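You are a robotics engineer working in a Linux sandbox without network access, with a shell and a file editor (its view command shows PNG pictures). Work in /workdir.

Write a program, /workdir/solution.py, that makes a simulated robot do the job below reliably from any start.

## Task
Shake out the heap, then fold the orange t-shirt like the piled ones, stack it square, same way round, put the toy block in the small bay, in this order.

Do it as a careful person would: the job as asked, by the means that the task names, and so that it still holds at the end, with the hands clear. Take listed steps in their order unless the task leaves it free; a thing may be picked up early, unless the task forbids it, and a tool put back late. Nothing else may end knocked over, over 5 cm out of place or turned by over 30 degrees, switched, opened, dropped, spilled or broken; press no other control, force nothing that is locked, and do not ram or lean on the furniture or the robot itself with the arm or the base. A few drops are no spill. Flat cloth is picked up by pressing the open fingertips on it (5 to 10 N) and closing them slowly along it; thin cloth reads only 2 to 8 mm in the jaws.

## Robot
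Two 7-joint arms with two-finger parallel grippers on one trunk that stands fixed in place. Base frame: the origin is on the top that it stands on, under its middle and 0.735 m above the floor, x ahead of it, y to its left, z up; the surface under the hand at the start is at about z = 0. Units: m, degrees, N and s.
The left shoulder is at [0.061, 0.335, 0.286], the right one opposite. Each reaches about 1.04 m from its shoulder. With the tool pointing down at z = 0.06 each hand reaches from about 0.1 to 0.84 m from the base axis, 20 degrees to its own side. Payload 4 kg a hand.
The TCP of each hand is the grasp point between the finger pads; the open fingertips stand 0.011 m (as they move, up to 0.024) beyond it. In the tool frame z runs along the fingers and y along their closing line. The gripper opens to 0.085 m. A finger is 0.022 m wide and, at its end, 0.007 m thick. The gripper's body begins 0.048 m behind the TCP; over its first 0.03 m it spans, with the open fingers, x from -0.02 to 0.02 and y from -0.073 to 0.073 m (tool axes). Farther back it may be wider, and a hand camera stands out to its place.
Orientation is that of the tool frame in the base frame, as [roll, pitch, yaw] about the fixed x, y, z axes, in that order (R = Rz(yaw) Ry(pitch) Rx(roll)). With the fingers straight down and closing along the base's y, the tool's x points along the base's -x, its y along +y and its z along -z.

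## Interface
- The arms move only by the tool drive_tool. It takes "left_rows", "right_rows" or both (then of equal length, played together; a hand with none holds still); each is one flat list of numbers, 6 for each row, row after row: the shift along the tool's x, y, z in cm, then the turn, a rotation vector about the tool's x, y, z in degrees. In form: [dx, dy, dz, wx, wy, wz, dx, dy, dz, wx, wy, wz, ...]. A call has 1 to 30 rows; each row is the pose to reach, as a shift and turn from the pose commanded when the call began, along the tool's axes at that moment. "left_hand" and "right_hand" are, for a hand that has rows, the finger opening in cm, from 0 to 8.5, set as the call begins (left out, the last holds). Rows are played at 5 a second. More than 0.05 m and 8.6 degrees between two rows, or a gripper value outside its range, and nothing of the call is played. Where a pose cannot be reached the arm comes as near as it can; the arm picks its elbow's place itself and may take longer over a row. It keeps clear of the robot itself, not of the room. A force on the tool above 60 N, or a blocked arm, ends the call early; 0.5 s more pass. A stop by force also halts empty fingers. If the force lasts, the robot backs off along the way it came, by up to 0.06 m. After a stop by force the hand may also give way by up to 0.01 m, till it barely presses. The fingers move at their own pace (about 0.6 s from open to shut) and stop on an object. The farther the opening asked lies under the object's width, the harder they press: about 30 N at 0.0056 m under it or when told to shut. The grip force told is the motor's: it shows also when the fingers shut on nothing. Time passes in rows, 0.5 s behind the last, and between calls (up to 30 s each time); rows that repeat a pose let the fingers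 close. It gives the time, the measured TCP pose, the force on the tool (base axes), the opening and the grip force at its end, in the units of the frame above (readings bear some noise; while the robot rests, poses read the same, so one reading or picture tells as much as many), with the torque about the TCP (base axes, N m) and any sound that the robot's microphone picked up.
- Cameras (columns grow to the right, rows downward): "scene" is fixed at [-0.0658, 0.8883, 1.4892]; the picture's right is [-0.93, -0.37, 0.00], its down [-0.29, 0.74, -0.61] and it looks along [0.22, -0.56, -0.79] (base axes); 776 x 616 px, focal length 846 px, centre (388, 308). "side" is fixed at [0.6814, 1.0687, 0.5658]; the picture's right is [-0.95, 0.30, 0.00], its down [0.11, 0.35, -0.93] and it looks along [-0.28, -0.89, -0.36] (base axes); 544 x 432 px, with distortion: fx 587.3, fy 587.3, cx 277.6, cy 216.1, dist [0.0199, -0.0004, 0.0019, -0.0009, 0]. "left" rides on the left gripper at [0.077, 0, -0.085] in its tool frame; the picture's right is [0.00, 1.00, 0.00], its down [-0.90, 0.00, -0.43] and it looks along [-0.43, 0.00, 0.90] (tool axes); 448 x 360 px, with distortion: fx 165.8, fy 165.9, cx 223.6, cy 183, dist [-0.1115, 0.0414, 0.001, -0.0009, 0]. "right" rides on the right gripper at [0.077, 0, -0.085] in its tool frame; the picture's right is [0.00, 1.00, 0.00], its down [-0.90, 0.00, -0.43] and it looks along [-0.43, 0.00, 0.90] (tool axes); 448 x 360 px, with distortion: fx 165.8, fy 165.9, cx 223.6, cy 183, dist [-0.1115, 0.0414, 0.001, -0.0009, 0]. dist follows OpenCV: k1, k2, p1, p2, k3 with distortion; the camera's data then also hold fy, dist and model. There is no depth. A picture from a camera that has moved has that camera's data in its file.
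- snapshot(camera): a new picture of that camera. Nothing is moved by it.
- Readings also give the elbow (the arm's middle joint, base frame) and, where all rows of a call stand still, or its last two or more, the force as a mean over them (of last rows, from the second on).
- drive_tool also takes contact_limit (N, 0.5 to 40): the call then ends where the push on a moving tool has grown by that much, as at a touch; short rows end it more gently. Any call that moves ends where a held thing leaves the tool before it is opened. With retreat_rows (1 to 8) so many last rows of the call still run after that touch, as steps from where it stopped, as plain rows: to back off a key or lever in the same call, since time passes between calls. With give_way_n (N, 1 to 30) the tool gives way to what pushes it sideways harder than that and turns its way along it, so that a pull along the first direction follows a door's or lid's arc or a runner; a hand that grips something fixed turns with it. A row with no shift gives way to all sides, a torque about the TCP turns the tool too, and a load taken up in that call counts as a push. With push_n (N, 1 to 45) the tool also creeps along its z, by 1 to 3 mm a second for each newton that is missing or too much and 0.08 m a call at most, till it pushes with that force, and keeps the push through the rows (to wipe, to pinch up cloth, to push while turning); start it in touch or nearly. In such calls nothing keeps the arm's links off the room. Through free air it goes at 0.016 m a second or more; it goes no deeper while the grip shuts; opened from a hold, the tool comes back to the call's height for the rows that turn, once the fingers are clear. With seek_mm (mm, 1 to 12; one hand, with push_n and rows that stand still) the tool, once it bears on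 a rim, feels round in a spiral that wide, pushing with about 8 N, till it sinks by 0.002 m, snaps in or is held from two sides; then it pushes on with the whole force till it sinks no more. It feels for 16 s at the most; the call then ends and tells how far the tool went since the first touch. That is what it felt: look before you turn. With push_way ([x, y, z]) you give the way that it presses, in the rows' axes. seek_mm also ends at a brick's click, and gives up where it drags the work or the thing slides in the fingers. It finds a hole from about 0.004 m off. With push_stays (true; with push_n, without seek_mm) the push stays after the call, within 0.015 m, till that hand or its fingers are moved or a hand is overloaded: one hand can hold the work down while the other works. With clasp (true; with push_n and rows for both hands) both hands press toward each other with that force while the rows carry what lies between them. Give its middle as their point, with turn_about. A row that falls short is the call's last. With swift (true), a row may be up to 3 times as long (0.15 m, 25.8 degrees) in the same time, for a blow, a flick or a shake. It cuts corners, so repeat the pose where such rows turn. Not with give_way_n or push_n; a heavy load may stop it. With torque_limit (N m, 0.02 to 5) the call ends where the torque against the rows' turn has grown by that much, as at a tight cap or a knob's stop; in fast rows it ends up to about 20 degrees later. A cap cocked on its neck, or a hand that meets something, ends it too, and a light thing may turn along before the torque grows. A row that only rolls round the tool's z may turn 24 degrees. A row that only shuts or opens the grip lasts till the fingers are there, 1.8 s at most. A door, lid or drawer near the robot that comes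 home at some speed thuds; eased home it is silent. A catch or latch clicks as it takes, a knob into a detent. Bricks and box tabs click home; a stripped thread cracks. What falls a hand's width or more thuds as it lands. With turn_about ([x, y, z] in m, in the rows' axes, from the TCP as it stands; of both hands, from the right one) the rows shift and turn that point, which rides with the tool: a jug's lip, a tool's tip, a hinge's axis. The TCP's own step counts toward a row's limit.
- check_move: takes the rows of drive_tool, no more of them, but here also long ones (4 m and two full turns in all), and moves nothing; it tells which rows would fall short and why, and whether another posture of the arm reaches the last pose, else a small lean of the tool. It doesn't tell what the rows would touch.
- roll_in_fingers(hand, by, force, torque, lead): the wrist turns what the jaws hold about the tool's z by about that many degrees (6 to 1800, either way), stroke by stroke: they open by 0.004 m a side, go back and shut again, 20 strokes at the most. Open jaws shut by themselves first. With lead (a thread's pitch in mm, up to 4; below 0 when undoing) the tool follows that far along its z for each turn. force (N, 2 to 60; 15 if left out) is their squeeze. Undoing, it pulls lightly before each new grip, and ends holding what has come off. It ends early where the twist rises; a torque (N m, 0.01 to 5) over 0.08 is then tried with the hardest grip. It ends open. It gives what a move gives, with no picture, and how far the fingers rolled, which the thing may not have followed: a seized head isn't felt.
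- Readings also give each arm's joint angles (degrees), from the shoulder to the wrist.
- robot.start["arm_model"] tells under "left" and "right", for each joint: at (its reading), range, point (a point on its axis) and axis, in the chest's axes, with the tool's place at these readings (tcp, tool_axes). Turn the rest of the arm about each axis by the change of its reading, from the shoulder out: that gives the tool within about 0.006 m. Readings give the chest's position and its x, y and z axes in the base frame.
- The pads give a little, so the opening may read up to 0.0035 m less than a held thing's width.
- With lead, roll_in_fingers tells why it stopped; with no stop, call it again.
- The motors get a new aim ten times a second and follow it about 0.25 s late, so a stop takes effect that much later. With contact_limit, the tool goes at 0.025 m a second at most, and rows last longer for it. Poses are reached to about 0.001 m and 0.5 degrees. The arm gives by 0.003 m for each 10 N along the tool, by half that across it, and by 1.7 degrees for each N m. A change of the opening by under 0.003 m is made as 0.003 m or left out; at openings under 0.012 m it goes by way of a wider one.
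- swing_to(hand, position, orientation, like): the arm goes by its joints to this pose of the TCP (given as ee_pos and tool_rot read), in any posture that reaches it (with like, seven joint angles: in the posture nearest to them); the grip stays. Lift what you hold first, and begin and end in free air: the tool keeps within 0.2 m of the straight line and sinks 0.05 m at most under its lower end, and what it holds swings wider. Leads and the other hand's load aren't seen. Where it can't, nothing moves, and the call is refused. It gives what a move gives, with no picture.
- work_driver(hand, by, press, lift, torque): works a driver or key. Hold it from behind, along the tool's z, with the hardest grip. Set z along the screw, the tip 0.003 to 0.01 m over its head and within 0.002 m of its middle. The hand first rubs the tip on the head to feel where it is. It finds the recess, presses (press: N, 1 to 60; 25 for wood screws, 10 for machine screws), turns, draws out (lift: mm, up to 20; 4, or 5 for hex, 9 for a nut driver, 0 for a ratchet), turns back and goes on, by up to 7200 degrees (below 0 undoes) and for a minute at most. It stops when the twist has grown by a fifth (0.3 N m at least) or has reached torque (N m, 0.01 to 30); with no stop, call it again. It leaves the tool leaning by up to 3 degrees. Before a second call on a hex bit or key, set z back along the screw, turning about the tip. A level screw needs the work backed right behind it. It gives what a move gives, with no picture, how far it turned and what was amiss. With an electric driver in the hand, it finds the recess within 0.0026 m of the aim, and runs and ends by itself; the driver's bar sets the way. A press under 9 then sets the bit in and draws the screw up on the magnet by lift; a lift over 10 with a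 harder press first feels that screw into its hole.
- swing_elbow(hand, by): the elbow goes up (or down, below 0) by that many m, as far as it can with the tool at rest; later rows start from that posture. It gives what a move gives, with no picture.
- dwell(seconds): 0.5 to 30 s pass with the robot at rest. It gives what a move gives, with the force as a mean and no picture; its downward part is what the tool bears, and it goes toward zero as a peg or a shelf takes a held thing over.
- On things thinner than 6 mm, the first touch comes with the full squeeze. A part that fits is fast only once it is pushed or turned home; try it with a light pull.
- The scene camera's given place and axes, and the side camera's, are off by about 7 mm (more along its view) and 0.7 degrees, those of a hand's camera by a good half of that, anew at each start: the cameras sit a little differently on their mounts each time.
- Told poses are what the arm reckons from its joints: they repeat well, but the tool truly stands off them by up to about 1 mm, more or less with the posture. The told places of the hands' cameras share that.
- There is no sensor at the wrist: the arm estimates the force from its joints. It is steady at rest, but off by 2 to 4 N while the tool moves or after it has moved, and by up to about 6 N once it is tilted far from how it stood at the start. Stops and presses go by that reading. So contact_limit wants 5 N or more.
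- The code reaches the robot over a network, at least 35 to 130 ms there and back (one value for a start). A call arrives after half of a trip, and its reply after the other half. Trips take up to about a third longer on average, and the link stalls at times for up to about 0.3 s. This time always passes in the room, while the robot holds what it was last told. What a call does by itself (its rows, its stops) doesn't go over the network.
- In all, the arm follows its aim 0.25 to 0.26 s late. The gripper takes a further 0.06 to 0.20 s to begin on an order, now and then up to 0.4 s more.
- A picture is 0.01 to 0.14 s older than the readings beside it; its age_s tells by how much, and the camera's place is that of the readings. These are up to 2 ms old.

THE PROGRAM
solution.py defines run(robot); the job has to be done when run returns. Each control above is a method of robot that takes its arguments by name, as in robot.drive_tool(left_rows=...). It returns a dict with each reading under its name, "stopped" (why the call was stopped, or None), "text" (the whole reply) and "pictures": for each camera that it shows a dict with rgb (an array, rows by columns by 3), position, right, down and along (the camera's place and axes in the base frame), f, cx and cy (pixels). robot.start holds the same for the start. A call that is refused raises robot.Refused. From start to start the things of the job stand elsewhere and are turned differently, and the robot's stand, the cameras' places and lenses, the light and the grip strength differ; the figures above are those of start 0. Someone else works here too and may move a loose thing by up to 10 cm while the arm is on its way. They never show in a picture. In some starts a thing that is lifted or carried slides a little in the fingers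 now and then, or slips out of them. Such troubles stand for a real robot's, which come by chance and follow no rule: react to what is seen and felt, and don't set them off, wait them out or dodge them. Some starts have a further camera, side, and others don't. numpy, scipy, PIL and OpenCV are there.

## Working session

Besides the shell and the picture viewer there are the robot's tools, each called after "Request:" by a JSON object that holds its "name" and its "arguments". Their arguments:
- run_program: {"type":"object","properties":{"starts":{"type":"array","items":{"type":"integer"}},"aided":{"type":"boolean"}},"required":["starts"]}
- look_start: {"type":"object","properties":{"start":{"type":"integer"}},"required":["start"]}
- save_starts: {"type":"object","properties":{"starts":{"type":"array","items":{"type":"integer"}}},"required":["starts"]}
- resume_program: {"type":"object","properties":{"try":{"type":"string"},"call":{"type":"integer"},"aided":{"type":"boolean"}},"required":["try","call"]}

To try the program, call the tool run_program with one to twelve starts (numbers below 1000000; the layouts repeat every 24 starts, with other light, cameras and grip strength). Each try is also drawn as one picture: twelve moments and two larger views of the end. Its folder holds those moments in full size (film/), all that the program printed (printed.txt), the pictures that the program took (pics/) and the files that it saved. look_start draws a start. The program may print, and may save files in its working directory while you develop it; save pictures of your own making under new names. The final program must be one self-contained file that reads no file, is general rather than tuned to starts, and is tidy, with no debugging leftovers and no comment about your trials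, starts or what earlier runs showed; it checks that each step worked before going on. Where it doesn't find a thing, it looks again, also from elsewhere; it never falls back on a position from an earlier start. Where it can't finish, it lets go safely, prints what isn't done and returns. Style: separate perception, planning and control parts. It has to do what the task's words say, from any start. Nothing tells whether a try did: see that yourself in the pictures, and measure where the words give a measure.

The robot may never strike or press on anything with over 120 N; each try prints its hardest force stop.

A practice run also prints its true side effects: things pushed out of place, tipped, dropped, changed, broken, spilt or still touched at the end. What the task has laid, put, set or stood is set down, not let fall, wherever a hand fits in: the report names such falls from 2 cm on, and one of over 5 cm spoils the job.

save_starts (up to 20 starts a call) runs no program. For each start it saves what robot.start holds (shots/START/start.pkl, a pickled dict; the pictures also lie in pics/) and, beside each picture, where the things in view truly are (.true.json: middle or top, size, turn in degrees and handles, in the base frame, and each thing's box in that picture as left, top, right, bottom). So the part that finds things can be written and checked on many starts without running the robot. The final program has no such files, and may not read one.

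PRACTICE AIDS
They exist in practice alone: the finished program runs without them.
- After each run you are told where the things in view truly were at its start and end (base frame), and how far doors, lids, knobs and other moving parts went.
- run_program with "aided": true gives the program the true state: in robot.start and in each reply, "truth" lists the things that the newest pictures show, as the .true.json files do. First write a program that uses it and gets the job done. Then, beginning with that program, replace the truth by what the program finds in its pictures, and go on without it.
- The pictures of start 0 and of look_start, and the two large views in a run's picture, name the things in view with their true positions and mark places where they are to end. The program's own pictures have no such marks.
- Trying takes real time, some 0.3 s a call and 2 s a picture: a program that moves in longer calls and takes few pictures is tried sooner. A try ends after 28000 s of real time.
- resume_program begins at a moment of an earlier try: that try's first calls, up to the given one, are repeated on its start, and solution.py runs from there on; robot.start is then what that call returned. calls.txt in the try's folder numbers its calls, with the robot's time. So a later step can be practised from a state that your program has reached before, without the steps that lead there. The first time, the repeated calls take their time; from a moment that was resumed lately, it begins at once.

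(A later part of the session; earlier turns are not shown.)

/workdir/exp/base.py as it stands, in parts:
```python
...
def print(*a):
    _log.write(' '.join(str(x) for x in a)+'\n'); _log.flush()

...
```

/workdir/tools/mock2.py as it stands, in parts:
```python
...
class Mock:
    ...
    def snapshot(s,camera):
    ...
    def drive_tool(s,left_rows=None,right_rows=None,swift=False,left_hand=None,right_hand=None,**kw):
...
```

```bash
cd /workdir && cat src/e_job.py
```

```text
# --------------------------------------------------------------------- job

Step = namedtuple("Step", "name check act tries vital", defaults=(True,))
Step.__doc__ = "A part of the job. The parts after a vital one have to wait till it is done."


class Job:
    """The steps in their order. Each has a check by eye and is repeated while the check fails."""

    def __init__(self, robot):
        self.arms, self.troubles = Arms(robot), (Setback, robot.Refused)
        self.cameras = list(robot.start["pictures"])
        self.first_views = [self.arms.view(camera, robot.start) for camera in self.cameras]
        self.room = self.views = self.laid = self.place = self.sleeves = self.shirt = self.folded = None
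        self.pile = self.tray = self.block = None
        self.on_pile = self.patted = self.in_bay = False

    def steps(self):
        return [Step("finding the things", self.is_surveyed, self.survey, 3),
                Step("shaking out the shirt", self.is_spread, self.spread, 12),
                Step("folding its sides", self.is_narrow, self.fold_side, 5),
                Step("folding it in half", self.is_halved, self.fold_in_half, 3),
                Step("stacking it", self.is_stacked, self.stack, 3),
                Step("patting it square", self.is_square, self.pat_square, 2, vital=False),
                Step("putting the block in the small bay", self.is_tidy, self.put_block_away, 9)]

    def persist(self, check, act, tries):
        """Returns why the step is not done, or None."""
        reason = None
        for tries_left in range(tries, -1, -1):
            try:
                if check():
                    return None
                if tries_left:
                    reason = "it does not look right"
                    act()
            except self.troubles as trouble:
                reason, self.views = str(trouble), None
                self.arms.let_go()
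        return reason

    def plan(self, choices, equals):
        motions = plan_motions(self.room, choices, self.arms.pose, equals)
        if not motions:
            raise Setback("the arms have no clear way")
        self.views = None
        return motions

    def move(self, choices):
        self.arms.play(self.plan(choices, len(choices))[0])

    def fold(self, choices, equals=1):
        """Play the first choice that the arms get through in one flow, without stops to raise the elbows."""
        motions = self.plan(choices, equals)
        smooth = next(filter(self.arms.can_follow, motions), None)
        self.arms.play(smooth or motions[0], elbows_up=smooth is None)

    def look(self, frame):
        """Both hands' views from above a place; they stay good until something is moved."""
        if self.views is None:
            self.move(overview(frame.origin, frame.heading))
            self.arms.raise_elbows(untangle=True)
            self.views = {hand: self.arms.view(hand) for hand in HANDS}
        return self.views

    def look_closely(self, hand, frame, height, alone=False):
        choices = camera_over(hand, frame.origin, frame.heading, height)
        self.move(with_other_aside(self.room, hand, choices) if alone else choices)
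        self.arms.raise_elbows(untangle=True)
        return self.arms.view(hand)

    def search(self, name, find, views=()):
        """Find a thing in these views, or else in new ones from other places over the table."""
        thing = find(views)
        for place in LOOKOUTS:
            if thing is None:
                with contextlib.suppress(Setback):
                    self.move(overview(np.array(place), self.room.wall.heading))
                thing = find([self.arms.view(camera) for camera in self.cameras])
        return found(thing, name)

    def search_block(self, views=()):
        return self.search("block", lambda views: find_block(views, self.room.wall, self.tray), views)

    def over_shirt(self, views, heading):
        """The place from which to look down on the shirt, no nearer to the wall than the shelf allows."""
        ahead, left = self.room.wall.local(self.search("shirt", lambda views: spot(views, ORANGE, TABLE_GREY), views))
        return Frame(self.room.wall.at(min(ahead, -0.3), left), heading)

    def see_shirt(self, height):
        place = self.over_shirt(self.look(self.place).values(), self.place.heading)
        if np.linalg.norm(place.origin - self.place.origin) > 0.1:
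            self.place, self.views = place, None
        return cloth_outline(self.look(self.place).values(), self.place.origin, height)

    def see_pile(self, views=()):
        place = None if self.pile is None else self.pile.origin
        for _ in range(3):
            if place is None:
                place = self.search("pile", lambda views: spot(views, TEAL, TRAY_WOOD), views)
            self.room.widen(place, 0.16)
            view = self.look_closely("right", Frame(place, self.room.wall.heading), 0.3)
            pile, place, views = find_pile(view), None, [view]
            if pile:
                self.pile, self.tray = pile, find_tray(view, pile)
                self.room.widen(self.tray.corners(), 0.045)
                return view
        raise Setback("the pile is not in sight")

    def is_surveyed(self):
        return self.laid is not None

    def survey(self):
        """Look the table over. Until the back wall has been seen, the arms take it to stand close ahead of them."""
        self.arms.raise_elbows(untangle=True)
        views, right_hand = self.first_views, self.arms.pose["right"][:2]
        self.room = Room(find_back_wall(views) or Frame(right_hand + (0.33, 0), 0), right_hand)
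        self.place = self.over_shirt(views, self.room.wall.heading)
        views = views + list(self.look(self.place).values())
        cloth = found(find_cloth(self.views.values(), TABLE_GRID, 0.005), "heap")
        self.room = Room(self.search("back wall", find_back_wall, views), right_hand)
        self.block = self.search_block(views)
        views.append(self.see_pile(views))
        self.room.note("block", self.block, BLOCK_SIZE)
        self.room.note("tray", self.tray, TRAY_RIM)
        self.room.note("pile", self.pile, PILE_TOP)
        clearance = free_room([view for view in views if view.on_hand], cloth, [self.tray, self.block, *STAND_FEET])
        self.laid = choose_work_place(self.room, clearance)

    def is_spread(self):
        outline, self.shirt = self.see_shirt(0.004), None
        self.sleeves = Sleeves(outline, self.laid.heading)
        with contextlib.suppress(Setback):
            self.shirt = Spread(outline, self.laid.heading)
        if not (self.shirt and self.sleeves.apart and self.shirt.is_even(self.sleeves, 0.37)):
            return False
        self.place = Frame(self.shirt.frame.at(-0.21), self.shirt.frame.heading)
        return True

    def spread(self):
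        """Do the next thing that the shirt needs to come to lie flat, by how it lies now."""
        if self.sleeves.apart and self.sleeves.shoulders_out:
            self.fold(close_collar(self.sleeves), 3)
            self.sleeves, self.shirt = Sleeves(self.see_shirt(0.004), self.laid.heading), None
        seams = self.shirt and self.shirt.is_even(self.sleeves, 0.24) and find_seams(self.views, self.shirt.top)
        near, self.place = self.place.origin, Frame(self.laid.at(-0.19), self.laid.heading)
        if not self.sleeves.apart:
            self.move(shake_out(find_sleeves(self.views, near, self.room.wall.heading), self.laid))
        elif seams and plan_motions(self.room, open_collar(self.shirt.frame, seams), self.arms.pose, 3):
            self.fold(open_collar(self.shirt.frame, seams), 3)
        else:
            self.move(shake_again(self.sleeves, self.laid, self.tray))

    def loose_sides(self):
        """The sides on which a hem corner or a cuff still sticks out, each with those corners."""
        sides = [(sign, [corner for corner in (self.shirt.hem_corner(sign), self.shirt.cuff(sign))
                         if sign * corner[1] > FOLD_WIDTH / 2 + 0.032]) for sign in (1, -1)]
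        return [(sign, corners) for sign, corners in sides if corners]

    def is_narrow(self):
        self.shirt = Shape(self.see_shirt(0.006), self.shirt.frame)
        return not self.loose_sides()

    def fold_side(self):
        sides = self.loose_sides()
        sign, corners = max(sides, key=lambda side: len(side[1]))
        if len(corners) == 1:
            self.fold(tuck_in(self.room, self.shirt.frame, sign, *corners), 4)
            return
        waist = max(sign * self.shirt.side(sign, -0.1), BODY_WIDTH / 2 - 0.02)
        if len(sides) == 1:
            remaining = np.mean([self.shirt.side(1, ahead) - self.shirt.side(-1, ahead) for ahead in (-0.1, -0.17)])
            waist -= np.clip(remaining - HALF_DONE_WIDTH, -0.008, 0.012)
        self.fold(fold_side(self.shirt.frame, sign, sign * waist, *corners), 6)

    def see_folded(self, outline, heading):
        self.folded = Shape(outline, fitted_box(outline, heading))
        return self.folded.frame

    def end_corners(self, sign, inset):
        """Where to pinch the front (+1) or back (-1) end of the folded shirt, near its two sides."""
        ahead = sign * (self.folded.frame.length / 2 - 0.035)
        sides = {hand: self.folded.side(SIDE[hand], ahead) - SIDE[hand] * inset for hand in HANDS}
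        return {hand: (self.folded.end(sign, left), left) for hand, left in sides.items()}

    def is_halved(self):
        return self.see_folded(self.see_shirt(0.012), self.place.heading).length < 0.26

    def fold_in_half(self):
        strip = self.folded.frame
        self.place = Frame(strip.at(-0.02), strip.heading)
        self.fold(fold_in_half(strip, self.end_corners(1, 0.02)), 2)

    def is_stacked(self):
        if not self.on_pile:
            return False
        self.room.note("pile", self.pile, PILE_TOP + 0.025)
        view = self.look_closely("right", self.pile, 0.3, alone=True)
        self.tray = find_tray(view, self.pile)
        packet = self.see_folded(cloth_outline([view], self.pile.origin, PILE_TOP + 0.012), self.pile.heading)
        return (np.linalg.norm(packet.origin - self.pile.origin) < 0.022
                and abs(wrap(packet.heading - self.pile.heading)) < 10)

    def stack(self):
        if not (self.folded.frame.length < 0.26 if self.on_pile else self.is_halved()):
            raise Setback("the folded shirt has come undone")
        if not self.on_pile:
            self.see_pile()
        self.room.forget("pile")
        corners = self.end_corners(-1 if self.on_pile else 1, 0.024)
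        self.fold(stack(self.folded.frame, corners, self.pile, PILE_TOP * self.on_pile))
        self.on_pile = True

    def is_square(self):
        """The shoulders may spread while the shirt hangs: a little is worth one pat, more is worth another."""
        return self.is_stacked() and self.folded.flare() < (0.028 if self.patted else 0.019)

    def pat_square(self):
        self.patted = True
        self.room.forget("pile")
        self.move(pat_sides(self.folded.frame, abs(self.folded.local[:, 1]).max()))

    def bay(self):
        return Frame(self.tray.at(self.tray.length / 2 - BAY_INSET), self.tray.heading)

    def is_tidy(self):
        if self.in_bay:
            self.in_bay = block_is_in(self.look_closely("right", self.bay(), 0.2, alone=True), self.bay())
        return self.in_bay

    def block_stays(self, view, leeway):
        """Whether the block is where it was thought to be; either way it is then known anew."""
        before, self.block = self.block, self.search_block([view])
        return np.linalg.norm(self.block.origin - before.origin) < leeway

    def put_block_away(self):
        self.room.forget("block", "tray")
        bay = self.bay()
        cost, hand = min((block_hold(self.room, hand, [self.block, bay])[0], hand) for hand in HANDS)
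        side = np.sign(bay.local(self.block.origin)[1])
        target, route, floor = bay, [bay.at(0, 0.19 * side), bay.origin], BAY_FLOOR
        if cost > 12 and np.linalg.norm(self.block.origin - self.place.origin) > 0.1:
            target, route, floor = self.place, [self.place.origin], 0.0
            hand = min(HANDS, key=lambda hand: block_hold(self.room, hand, [self.block, target])[0])
        above = Frame(self.block.origin, bearing(hand, self.block.origin))
        if not self.block_stays(self.look_closely(hand, above, 0.14, alone=True), 0.04):
            return
        for _ in range(2):
            beats = move_block(hand, self.block, route, floor, *block_hold(self.room, hand, [self.block, target])[1:])
            self.move(with_other_aside(self.room, hand, [beats[:1]]))
            if self.block_stays(self.arms.view(hand), 0.012):
                self.in_bay = target is bay
                self.move(with_other_aside(self.room, hand, [beats]))
                self.block = target
                return


def found(thing, name):
    if thing is None:
        raise Setback(f"the {name} is not in sight")
    return thing


def run(robot):
    job, undone = Job(robot), []
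    steps = job.steps()
    for number, step in enumerate(steps):
        reason = job.persist(step.check, step.act, step.tries)
        if reason:
            undone.append(f"{step.name} ({reason})")
        if reason and step.vital:
            undone += [later.name for later in steps[number + 1:]]
            break
    print("Not done: " + "; ".join(undone) if undone
          else "The shirt is folded and stacked, and the block is in the small bay.")
```

```bash
cd /workdir && head -5 runs/052_start7775/calls.txt | cut -c1-200; for d in runs/051_* runs/052_*; do echo -n "$d "; awk '{print $3}' $d/calls.txt | sort | uniq -c | tr '\n' ' '; grep -c -i -E "stop|slip|left the|leaves" $d/calls.txt; done; cat src/d_ctl.py | sed -n 1,195p
```

```text
1 2.9 s drive_tool
2 5.3 s drive_tool
3 7.5 s drive_tool
4 9.7 s swing_to
5 11.9 s drive_tool
runs/051_start7207     139 s 0
runs/051_start7224     136 s 0
runs/051_start7249     126 s 0
runs/051_start7274     135 s 0
runs/051_start7301     136 s 0
runs/051_start7329     141 s 0
runs/051_start7356     135 s 0
runs/051_start7382     145 s 0
runs/051_start7407     137 s 0
runs/051_start7433     138 s 0
runs/051_start7459     144 s 0
runs/051_start7484     135 s 0
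runs/052_start7491     128 s 0
runs/052_start7516     165 s 0
runs/052_start7542     120 s 0
runs/052_start7568     146 s 0
runs/052_start7594     140 s 0
runs/052_start7619     126 s 0
runs/052_start7645     133 s 0
runs/052_start7672     143 s 0
runs/052_start7698     137 s 0
runs/052_start7725     128 s 0
runs/052_start7750     130 s 0
runs/052_start7775     176 s 0

# ----------------------------------------------------------------- control

def distance(places, axes, place, axis):
    """How far poses lie from one pose, with ten degrees counting as 12 mm."""
    turns = Rotation.from_matrix(axis.T @ axes).magnitude()
    return np.hypot(np.linalg.norm(places - place, axis=1), 0.07 * turns)


class Arms:
    """Plays planned motions on the robot and keeps its latest readings."""

    ROWS_A_CALL, SPARE_CALLS = 10, 8
    FIRM_HOLD, THICKEST_CLOTH, DRIFT = 0.00175, 0.014, 0.05

    def __init__(self, robot):
        self.robot, self.reading = robot, robot.start
        self.pose, self.aim, self.holding = {}, {}, ()
        for hand in HANDS:
            heading = bearing(hand, self.measured(hand)[0][:2]) - SIDE[hand] * self.joints(hand)[6]
            self.pose[hand] = np.array([0, 0, 0, heading, 0, 0])
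        self.adopt_measured()
        views = {hand: View(robot.start["pictures"][hand], self.opening(hand)) for hand in HANDS}
        self.offsets = {hand: mount_offset(views[hand], *self.measured(hand)) for hand in HANDS}

    def measured(self, hand):
        return (np.array(self.reading[hand + "_ee_pos"], float),
                Rotation.from_euler("xyz", self.reading[hand + "_tool_rot"], degrees=True).as_matrix())

    def joints(self, hand):
        return self.reading[hand + "_joint angles"]

    def opening(self, hand):
        return self.reading[hand + "_grip_width"]

    def view(self, camera, reply=None):
        picture = (reply or self.robot.snapshot(camera=camera))["pictures"][camera]
        return View(picture, self.opening(camera), self.offsets[camera]) if camera in HANDS else View(picture)

    def adopt_measured(self, hands=HANDS):
        """Go on from where the hands really are."""
        for hand in hands:
            tcp, axes = self.aim[hand] = self.measured(hand)
            lean = normalised(axes[:2, 2]) * math.degrees(math.acos(min(1, -axes[2, 2])))
            pose = np.r_[tcp + TCP_TO_TIP * axes[:, 2], self.pose[hand][3], lean]
            turn = tool_axes(pose).T @ axes
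            pose[3] -= heading_of(turn[:2, 0])
            pose[2] -= fingertip(pose, axes)[2] - pose[2]
            self.pose[hand] = pose

    def raise_elbows(self, untangle=False):
        """The plans count on the elbows being up; on their own they drift sideways, and a wrist may flip over."""
        for hand in HANDS:
            tcp, axes = self.aim[hand]
            usual = np.clip(elbow_up_joints(hand, tcp, axes, self.pose[hand][3]), -172, 172)
            drift = Frame(SHOULDER[hand], -SIDE[hand] * usual[0]).local(self.reading[hand + "_elbow"])[1]
            tangled = abs(usual - self.joints(hand)).max() > 70
            if (untangle and tangled) or (abs(drift) > self.DRIFT and not tangled and self.pose[hand][2] > 0.035):
                angles = Rotation.from_matrix(axes).as_euler("xyz", degrees=True)
                with contextlib.suppress(self.robot.Refused):
                    self.reading = self.robot.swing_to(hand=hand, position=tcp.tolist(), orientation=angles.tolist(),
                                                       like=usual.tolist())
            elif abs(drift) > 2 * self.DRIFT and self.pose[hand][2] > 0.035:
                with contextlib.suppress(self.robot.Refused):
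                    self.reading = self.robot.swing_elbow(hand=hand, by=0.2)
                    self.aim[hand] = self.measured(hand)

    def encode(self, rows):
        """Pairs of poses as the robot's rows, and as each tool's places and axes."""
        arguments, aims = {}, {}
        for hand in HANDS:
            poses = np.array([row[hand] for row in rows])
            axes = tool_axes(poses)
            tcp = fingertip(poses, axes) - TCP_TO_TIP * axes[:, :, 2]
            origin, frame = self.aim[hand]
            turns = Rotation.from_matrix(frame.T @ axes).as_rotvec(degrees=True)
            arguments[hand + "_rows"] = np.c_[100 * (tcp - origin) @ frame, turns].round(4).ravel().tolist()
            aims[hand] = tcp, axes
        return arguments, aims

    def can_follow(self, motion):
        """Whether the robot, by its own reckoning, gets through a motion from where it stands."""
        keys = np.unique(np.linspace(0, len(motion) - 1, 30).round().astype(int))
        with contextlib.suppress(self.robot.Refused):
            return "short by" not in self.robot.check_move(**self.encode([motion[k].ways for k in keys])[0])["text"]
        return False

    def drive(self, rows, **options):
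        """Pass these pairs of poses in one call. Returns how many lie behind: an arm may balk on the way."""
        arguments, aims = self.encode(rows)
        self.reading = self.robot.drive_tool(**arguments, **options)
        misses = np.max([distance(*aims[hand], *self.measured(hand)) for hand in HANDS], axis=0)
        stopped, astray = self.reading["stopped"], misses[-1] > 0.016
        balked = not stopped and (astray or "short by" in self.reading["text"])
        last = misses.argmin() if balked else len(rows) - 1
        for hand in HANDS:
            self.pose[hand], self.aim[hand] = rows[last][hand], (aims[hand][0][last], aims[hand][1][last])
        if stopped or balked:
            self.adopt_measured()
        if (stopped and (astray or "contact_limit" not in options)) or misses[last] > 0.045:
            raise Setback(stopped or "a hand fell short of its path")
        return last + 1

    def rows(self, motion):
        """The beats, cut into rows that are short enough for the robot."""
        rows, last = [], self.pose
        for beat in motion:
            turn = 24 if beat.pace == SWIFT else 8
            changes = {hand: beat.ways[hand] - last[hand] for hand in HANDS}
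            count = max(max(np.linalg.norm(change[:3]) / beat.pace, np.linalg.norm(change[3:]) * 1.15 / turn)
                        for change in changes.values())
            count = max(1, math.ceil(count - 1e-6))
            rows += [beat._replace(ways={hand: last[hand] + changes[hand] * (k + 1) / count for hand in HANDS})
                     for k in range(count)]
            last = beat.ways
        return rows

    def follow(self, motion, flying, elbows_up, **options):
        """Go through beats of one manner in several calls, watching the elbows and what the hands hold."""
        most = 14 if "swift" in options else self.ROWS_A_CALL
        for _ in range(len(self.rows(motion)) // most + self.SPARE_CALLS):
            if elbows_up and not flying:
                self.raise_elbows()
            rows = self.rows(motion)
            count = math.ceil(len(rows) / math.ceil(len(rows) / most))
            motion = rows[self.drive([row.ways for row in rows[:count]], **options):]
            flying = "swift" in options
            if self.empty(self.holding):
                raise Setback("what was held has slipped out of the fingers")
            if self.reading["stopped"] or not motion:
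                return
        raise Setback("an arm cannot follow its path")

    def set_grip(self, hands, opening, sink=0.0):
        row = {hand: self.pose[hand] - (0, 0, sink * (hand in hands), 0, 0, 0) for hand in HANDS}
        self.drive([row], **{hand + "_hand": 100 * opening for hand in hands})

    def empty(self, hands):
        return [hand for hand in hands if self.opening(hand) < 0.0005]

    def loose(self, hands):
        return [hand for hand in hands
                if self.opening(hand) < self.FIRM_HOLD or self.reading[hand + "_gripper_force"] < 1.5]

    def shut(self, hands, opening):
        """Shut the fingers; those that get too little for a firm hold try again a little lower."""
        self.set_grip(hands, 0)
        for _ in range(3):
            missed = self.loose(hands)
            if missed and opening < 0.06:
                self.set_grip(missed, opening, sink=-0.008)
                self.set_grip(missed, opening, sink=0.0095)
                self.set_grip(missed, 0)
        if self.loose(hands):
            raise Setback("the fingers got no firm hold")
        if opening < 0.06 and max(map(self.opening, hands)) > self.THICKEST_CLOTH:
            raise Setback("the fingers have caught something other than cloth")
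        self.holding = hands

    def play(self, motion, elbows_up=True):
        """Go through the beats in runs of the same grip and manner, watching what the hands hold."""
        def manner(beat):
            return {"swift": True} if beat.pace == SWIFT else {"contact_limit": 8} if beat.pace == FEEL else {}
        runs, opening, flying, floor = [], 0, False, {}
        for beat in motion:
            if runs and beat.grip is None and runs[-1][0].grip != 0 and manner(beat) == manner(runs[-1][0]):
                runs[-1].append(beat)
            else:
                runs.append([beat])
        for run in runs:
            options, hands = manner(run[0]), run[0].hands
            if run[0].grip == 0:
                self.shut(hands, opening)
                continue
            if run[0].grip:
                opening, self.holding = run[0].grip, [hand for hand in self.holding if hand not in hands]
                options.update({hand + "_hand": 100 * opening for hand in hands})
            for beat, (hand, height) in itertools.product(run, floor.items()):
                beat.ways[hand][2] = max(beat.ways[hand][2], height)
            self.follow(run, flying, elbows_up, **options)
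            flying = "swift" in options
            floor = {hand: self.pose[hand][2] for hand in hands if self.reading["stopped"]}

    def let_go(self):
        """Set down whatever is still held, open the fingers and lift the hands clear."""
        def shift(heights, **beat):
            poses = {hand: np.r_[pose[:2], heights.get(hand, pose[2]), pose[3:]] for hand, pose in self.pose.items()}
            with contextlib.suppress(Setback, self.robot.Refused):
                self.play([Beat(poses, **beat)])
        held, self.holding = [hand for hand in self.holding if not self.empty([hand])], ()
        if held:
            shift({hand: min(self.pose[hand][2], 0.1) for hand in held})
            shift({hand: min(self.pose[hand][2], BLOCK_GRIP) for hand in held}, pace=FEEL)
        shift({}, grip=max(0.03, *(min(self.opening(hand) + 0.015, 0.08) for hand in HANDS)))
        shift({hand: max(self.pose[hand][2], 0.12) for hand in HANDS})
```

View /workdir/runs/052_start7775/film.png

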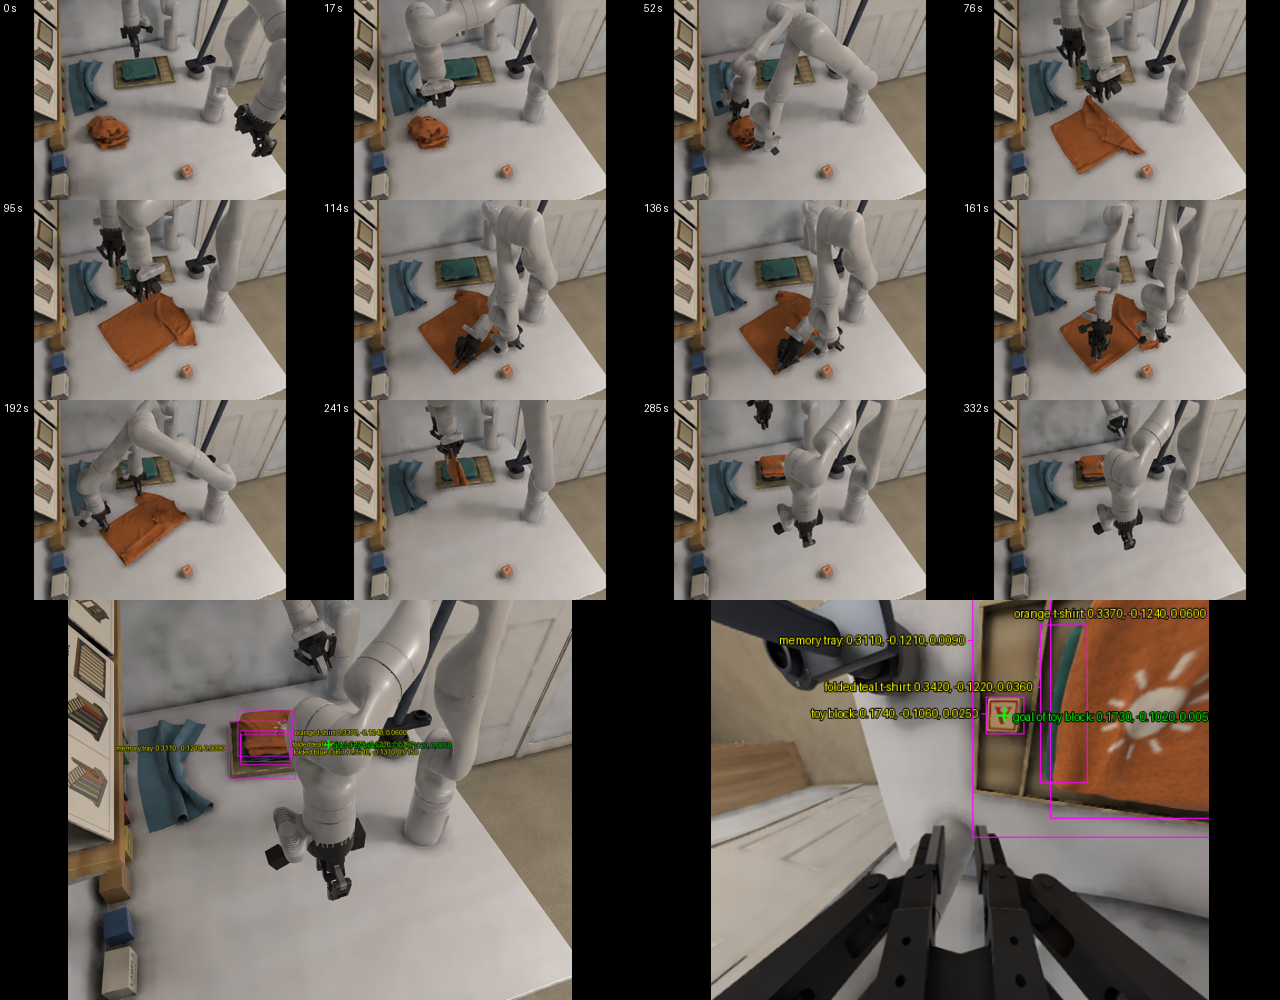

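View /workdir/runs/052_start7516/film.png

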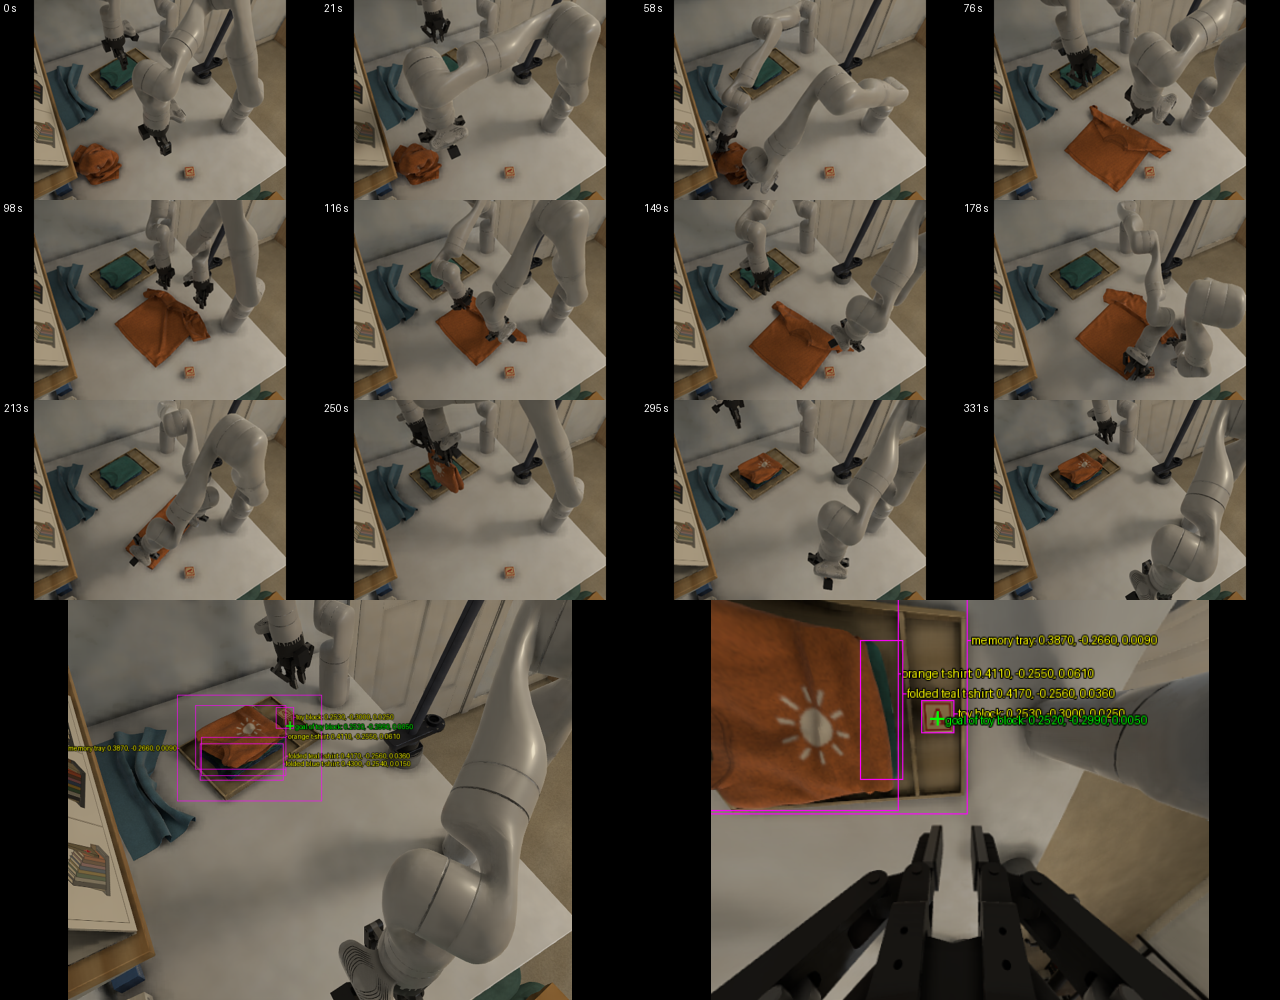

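```bash
cd /workdir && awk '$2>92 && $2<200' runs/052_start7775/calls.txt | cut -c1-60 | paste - - - - ; ls runs/052_start7775/pics | grep png | tr '\n' ' '; echo; ls runs/052_start7516/pics | grep png | tr '\n' ' '; echo; grep -n "def fold_side" -A42 src/c_plan.py; grep -n "def pinch" -A25 src/c_plan.py; cat tools/looks.py; cat build.sh
```

```text
38 94.6 s drive_tool	39 94.7 s snapshot	40 94.8 s snapshot	41 96.7 s check_move
42 99.0 s drive_tool	43 101.2 s drive_tool	44 103.4 s drive_tool	45 104.6 s drive_tool
46 105.5 s drive_tool	47 106.3 s drive_tool	48 107.5 s drive_tool	49 108.9 s drive_tool
50 109.8 s drive_tool	51 111.0 s drive_tool	52 112.3 s drive_tool	53 113.1 s drive_tool
54 114.3 s drive_tool	55 115.9 s drive_tool	56 117.3 s drive_tool	57 120.9 s swing_to
58 123.7 s drive_tool	59 126.2 s drive_tool	60 126.3 s snapshot	61 126.4 s snapshot
62 128.2 s check_move	63 130.4 s drive_tool	64 132.7 s drive_tool	65 134.7 s drive_tool
66 135.9 s drive_tool	67 137.2 s drive_tool	68 138.1 s drive_tool	69 139.3 s drive_tool
70 140.6 s drive_tool	71 141.4 s drive_tool	72 142.6 s drive_tool	73 143.9 s drive_tool
74 144.7 s drive_tool	75 145.9 s drive_tool	76 147.7 s drive_tool	77 149.1 s drive_tool
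78 151.8 s drive_tool	79 154.3 s drive_tool	80 154.4 s snapshot	81 154.5 s snapshot
82 156.3 s check_move	83 158.6 s drive_tool	84 160.8 s drive_tool	85 163.0 s drive_tool
86 164.4 s drive_tool	87 165.7 s drive_tool	88 166.6 s drive_tool	89 167.8 s drive_tool
90 169.9 s drive_tool	91 171.8 s drive_tool	92 174.0 s drive_tool	93 177.4 s swing_to
94 180.0 s swing_to	95 182.2 s drive_tool	96 184.6 s drive_tool	97 184.6 s snapshot
98 184.7 s snapshot	99 186.3 s check_move	100 189.0 s drive_tool	101 191.6 s drive_tool
102 192.8 s drive_tool	103 194.7 s drive_tool	104 196.7 s drive_tool	105 198.4 s drive_tool
000_left.png 000_right.png 000_scene.png 000_side.png 009_left.png 010_right.png 013_right.png 016_left.png 017_right.png 038_left.png 039_right.png 052_left.png 053_right.png 077_left.png 078_right.png 101_left.png 102_right.png 121_left.png 122_right.png 135_left.png 136_right.png 148_left.png 149_right.png 152_right.png 168_right.png 171_right.png 182_right.png 188_left.png 192_left.png 210_right.png 
000_left.png 000_right.png 000_scene.png 000_side.png 010_left.png 011_right.png 014_right.png 017_left.png 018_right.png 035_left.png 036_right.png 053_left.png 054_right.png 065_left.png 066_right.png 085_left.png 086_right.png 096_left.png 097_right.png 112_left.png 113_right.png 126_left.png 127_right.png 139_left.png 140_right.png 143_right.png 159_right.png 162_right.png 172_right.png 178_left.png 182_left.png 198_right.png 
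370:def fold_side(shirt, sign, waist, hem, cuff):
371-    """Fold one side with its sleeve over the back. Either hand may take the hem; where the arms would meet
372-    they take turns, and a cuff that lies too near something is taken farther in."""
373-    middle = waist - sign * BODY_WIDTH / 2
374-    start, end = (shirt.at(ahead, middle + sign * kept) for ahead, kept in zip((0, -0.33), CREASES[sign]))
375-    crease = Frame(start, heading_of(start - end))
376-
377-    def beats(inset, taking_turns, hands, turn):
378-        def by_hand(pair):
379-            return dict(zip(hands, pair))
380-        corners = crease.local([shirt.at(*hem), shirt.at(cuff[0], cuff[1] - sign * inset)])
381-        grips = [crease.at(ahead, left - sign * 0.004) for ahead, left in corners]
382-        ends = [crease.at(ahead, sign * min(SIDE_SLACK - sign * left, sign * left)) for ahead, left in corners]
383-        plan = turn_over(by_hand(grips), by_hand(ends), by_hand((shirt.heading, shirt.heading + turn)),
384-                         0.009, by_hand(0.62 * abs(corners[:, 1])), SIDE_STROKE, end_lean=20)
385-        aside = Way(shirt.at(-0.25, 0.35 * SIDE[hands[0]]), 0.2, shirt.heading)
386-        return in_turns(plan, *hands, aside) if taking_turns else plan
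387-    return [beats(*manner, hands, turn) for manner in ((0, False), (0, True), (0.045, False))
388-            for hands in (HANDS, HANDS[::-1]) for turn in (0, -25, 25)]
389-
390-
391-def tuck_in(room, shirt, sign, corner):
392-    """Fold back, with either hand, a single corner that still sticks out."""
393-    ahead, overhang = corner[0], sign * corner[1] - FOLD_WIDTH / 2
394-    grip, end = (shirt.at(ahead, sign * (FOLD_WIDTH / 2 + reach)) for reach in (overhang - 0.004, 0.01 - overhang))
395-    return [beats for hand in HANDS for beats in with_other_aside(room, hand, [turn_over(
396-        {hand: grip}, {hand: end}, {hand: shirt.heading}, 0.012, {hand: 0.62 * overhang}, SIDE_STROKE)])]
397-
398-
399-def fold_in_half(strip, hem):
400-    """Bring the hem of the strip over onto its shoulders."""
401-    crease = np.mean([ahead for ahead, _ in hem.values()]) - 0.011 - HEM_TRAVEL / 2
402-    grips = {hand: strip.at(ahead - 0.011, left) for hand, (ahead, left) in hem.items()}
403-    ends = {hand: strip.at(2 * crease - ahead + 0.011, left) for hand, (ahead, left) in hem.items()}
404-    return [turn_over(grips, ends, crosswise(strip.heading, first), 0.016, dict.fromkeys(HANDS, 0.14), LONG_STROKE,
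405-                      end_lean=10, opening=0.04, end_headings=crosswise(strip.heading, last))
406-            for first, last in ((0, 0), (0, 20), (20, 20), (20, 40))]
407-
408-
409-def stack(packet, corners, pile, base):
410-    """Take the folded shirt by the corners of its fold, carry it hanging and draw it out on the pile.
411-
412-    Taken by its front end it is turned over on the way; taken by its back end it stays as it is.
245:def pinch(ways, opening, hover=0.07):
246-    """Come down on the cloth with open fingers and shut them."""
247-    def above(rise):
248-        return {hand: way._replace(z=way.z + rise, firm=LEVEL if rise < 0.02 else (0, 0)) for hand, way in ways.items()}
249-    return [Beat(above(hover), opening), Beat(above(0.025)), Beat(above(0.007)), Beat(above(0)), Beat(above(0), 0)]
250-
251-
252-def overview(middle, heading):
253-    """Both cameras over a place, each on its own side."""
254-    return [[both(lambda s: Way(frame.at(0, s * 0.115), height, frame.heading + 90 * s, -8 * s * frame.axes[1]), 0.02)]
255-            for height in (0.33, 0.28) for frame in (Frame(middle, heading), Frame(middle, 0.4 * heading))]
256-
257-
258-def camera_over(hand, place, heading, height):
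259-    """One camera straight above a place, with its hand to one side or the other."""
260-    return [[Beat({hand: Way(place - 0.077 * unit(turn), height, turn, firm=(3, 0))}, 0.02)]
261-            for turn in (heading + 90 * SIDE[hand], heading - 90 * SIDE[hand])]
262-
263-
264-def either_way_round(left, right):
265-    """Headings for both hands, and the same grips with one hand or the other turned half round."""
266-    return [dict(zip(HANDS, pair)) for pair in ((left, right), (left - 180, right), (left, right + 180))]
267-
268-
269-def shake_out(corners, laid):
270-    """Take the heap by its sleeves, stretch and shake it, and draw it out on the table, chest down."""
"""python -m tools.looks RUN start..: every pair of overhead looks of a clean run, flattened (out/b.png)"""
from tools.s import *
S=mod()
def load(f):
    p={k:(np.array(v,float) if isinstance(v,list) else v) for k,v in json.load(open(f[:-4]+'.json')).items()}
    p['rgb']=cv2.imread(f)[...,::-1].copy(); return p
def cal(d,h):
    p0=load(d+f'/pics/000_{h}.png'); axes=np.array([p0[k] for k in ('right','down','along')]); own=np.array([[0,1,0],[-.9011,0,-.4335],[-.4335,0,.9011]])
    tool=axes.T@own; return S.mount_offset(S.View(p0,0.0853),p0['position']-tool@np.array([.077,0,-.085]),tool)
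def pairs(d):
    fs=sorted(glob.glob(d+'/pics/*.png')); C=[cal(d,h) for h in S.HANDS]
    for a,b in zip(fs,fs[1:]):
        if a.endswith('_left.png') and b.endswith('_right.png') and '000_' not in a:
            yield os.path.basename(a)[:3],[S.View(load(f),0.02,c) for f,c in zip((a,b),C)]
def flat(V,c,h,size,res,z=0.005):
    g=S.Grid(S.Box(c,h,*size),res); X=np.dstack([g.points,np.full(g.points.shape[:2],z)]); out=np.zeros(X.shape); best=np.full(X.shape[:2],9.)
    for v in V:
        u,w=v.project(X); im=cv2.remap(v.camera['rgb'].astype(np.float32),u,w,cv2.INTER_CUBIC)*np.median(v.image/(v.camera['rgb']+4.),axis=(0,1))
        dist=np.linalg.norm(X-v.position,axis=2)+(cv2.remap(v.clear,u,w,cv2.INTER_LINEAR)<0.99); k=dist<best; out[k]=im[k]; best=np.minimum(best,dist)
    return np.ascontiguousarray(np.clip(out*235,0,255).astype(np.uint8)[::-1,::-1,::-1])
if __name__=='__main__':
  ims=[]; lab=[]
  for n in sys.argv[2:]:
    d='runs/%03d_start%s'%(int(sys.argv[1]),n)
    for name,V in list(pairs(d))[2:]:
        m=S.find_cloth(V,S.TABLE_GRID,0.005)
        if m is None: continue
        c=S.bounding_box(S.TABLE_GRID.points[m]).origin; h=S.heading_of(V[0].position-V[1].position)-90
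        ims.append(flat(V,c,h,(0.52,0.56),0.0019)); lab.append(n+' '+name)
  cv2.imwrite('out/b.png',mont(ims,5,1.0,lab))
#!/bin/bash
cd /workdir; cat src/a_head.py src/b_see.py src/c_plan.py src/d_ctl.py src/e_job.py "$@" > solution.py
```

```bash
cd /workdir && python -m tools.looks 52 7775 7516 && grep -n "def turn_over" -A28 src/c_plan.py && grep -n "LEVEL\|FEEL\|^Way\|^Beat" src/*.py | head -20
```

```text
323:def turn_over(grips, ends, headings, land, rise, stroke, depths=None, end_lean=15, opening=0.035, end_headings=None):
324-    """Pinch an edge at the grips, swing it over to the ends, and stroke it flat while letting go."""
325-    onward = normalised(sum(ends[hand] - grips[hand] for hand in grips))
326-    depths = depths or dict.fromkeys(grips, PRESS)
327-    beats = pinch({hand: Way(grips[hand], depths[hand], headings[hand]) for hand in grips}, opening)
328-    paths = {hand: arc(grips[hand], ends[hand], depths[hand] + 0.006, land, rise[hand]) for hand in grips}
329-    turns = {hand: np.linspace(headings[hand], (end_headings or headings)[hand], 6) for hand in grips}
330-    for k, lean in enumerate(np.linspace(5, -end_lean, 6)):
331-        beats.append(Beat({hand: Way(*paths[hand][k], turns[hand][k], lean * onward) for hand in grips}))
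332-    for k, (length, lift) in enumerate(stroke):
333-        beats.append(Beat({hand: Way(ends[hand] + length * onward, land + lift, turns[hand][-1], -end_lean * onward,
334-                                     (0, 0.5 if lift < 0.02 else 0)) for hand in grips},
335-                          0.02 if k == 0 else None, 0.03))
336-    return beats
337-
338-
339-def crosswise(heading, ease):
340-    """Headings with which the fingers close along a heading, with the hand that turns farthest eased by so much."""
341-    eased = "left" if heading > 0 else "right"
342-    return {hand: heading + SIDE[hand] * (90 - ease * (hand == eased)) for hand in HANDS}
343-
344-
345-def open_collar(shirt, seams):
346-    """Turn back the shoulders, which lie folded over onto the shirt's back, and draw the shirt smooth."""
347-    grips = {hand: seams[hand] - SEAM_INSET[hand] * shirt.axes[0] for hand in HANDS}
348-    ends = {hand: shirt.at(SEAM_INSET[hand] - SHOULDER_LINE - DRAWN, SHOULDER_GRIP * SIDE[hand]) for hand in HANDS}
349-    rise = {hand: 0.3 * np.linalg.norm(ends[hand] - grips[hand]) for hand in HANDS}
350-    return [turn_over(grips, ends, headings, 0.005, rise, LONG_STROKE, SEAM_HEIGHT, end_lean=10, opening=0.028)
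351-            for headings in either_way_round(shirt.heading + 90, shirt.heading - 90)]
src/c_plan.py:25:Way = namedtuple("Way", "place z heading lean firm", defaults=((0, 0), (0, 0)))
src/c_plan.py:26:Way.__doc__ = "A pose to pass, the lean it would like, and how firm that wish is across and along the closing line."
src/c_plan.py:27:Beat = namedtuple("Beat", "ways grip pace hands", defaults=(None, 0.045, HANDS))
src/c_plan.py:28:Beat.__doc__ = "Ways by hand, the finger opening set as it begins, the length of a row, and the hands at work."
src/c_plan.py:31:SWIFT, FEEL, PRESS = 0.14, 0.008, -0.002
src/c_plan.py:32:LEVEL, RIGID, MOST_STRAIN = (0, 40), (200, 200), 80
src/c_plan.py:248:        return {hand: way._replace(z=way.z + rise, firm=LEVEL if rise < 0.02 else (0, 0)) for hand, way in ways.items()}
src/c_plan.py:483:             held(block.origin, 0, first, pace=FEEL), held(block.origin, 0, first, 0), held(block.origin, 0.025, first),
src/c_plan.py:486:            + [held(route[-1], 0.035, last), held(route[-1], floor - 0.002, last, pace=FEEL),
src/d_ctl.py:163:            return {"swift": True} if beat.pace == SWIFT else {"contact_limit": 8} if beat.pace == FEEL else {}
src/d_ctl.py:193:            shift({hand: min(self.pose[hand][2], BLOCK_GRIP) for hand in held}, pace=FEEL)
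```

View /workdir/out/b.png

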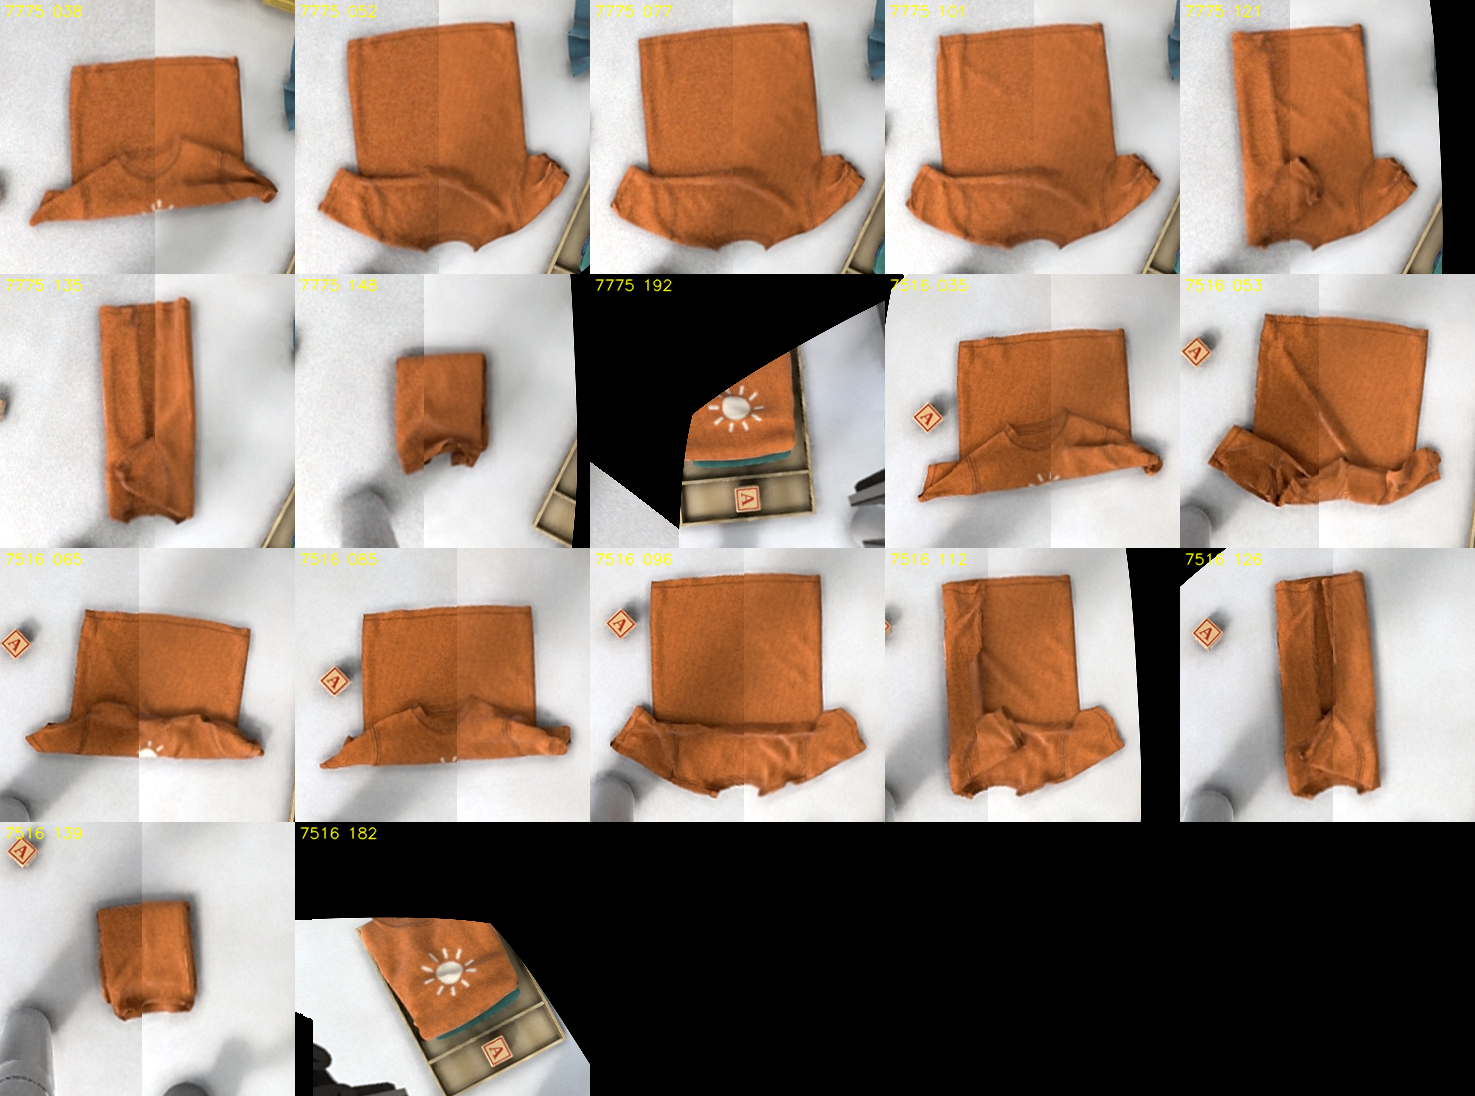

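```bash
cd /workdir && cat > solution.py <<'E'
import numpy as np
def show(tag, r):
    print(tag, ' | '.join('%s pos %s rot %s F %s w %.4f g %.1f' % (h[0], np.round(r[h+'_ee_pos'], 4), np.round(r[h+'_tool_rot'], 1),
          np.round(r[h+'_contact_force'], 1), r[h+'_grip_width'], r[h+'_gripper_force']) for h in ('left', 'right')))
def run(robot):
    show('start', robot.start)
    z = lambda d: [0, 0, d, 0, 0, 0]
    robot.snapshot(camera='left'); robot.snapshot(camera='right')
    show('shut', robot.drive_tool(left_rows=z(0), right_rows=z(0), left_hand=0, right_hand=0))
    robot.snapshot(camera='left'); robot.snapshot(camera='right')
    for k in range(3):
        show('up', robot.drive_tool(left_rows=z(-.8), right_rows=z(-.8), left_hand=3.5, right_hand=3.5))
        show('down', robot.drive_tool(left_rows=z(.95), right_rows=z(.95)))
        show('shut', robot.drive_tool(left_rows=z(0), right_rows=z(0), left_hand=0, right_hand=0))
    show('lift', robot.drive_tool(left_rows=z(-3), right_rows=z(-3)))
    robot.snapshot(camera='left'); robot.snapshot(camera='right')
E
```

```text
(no output)
```

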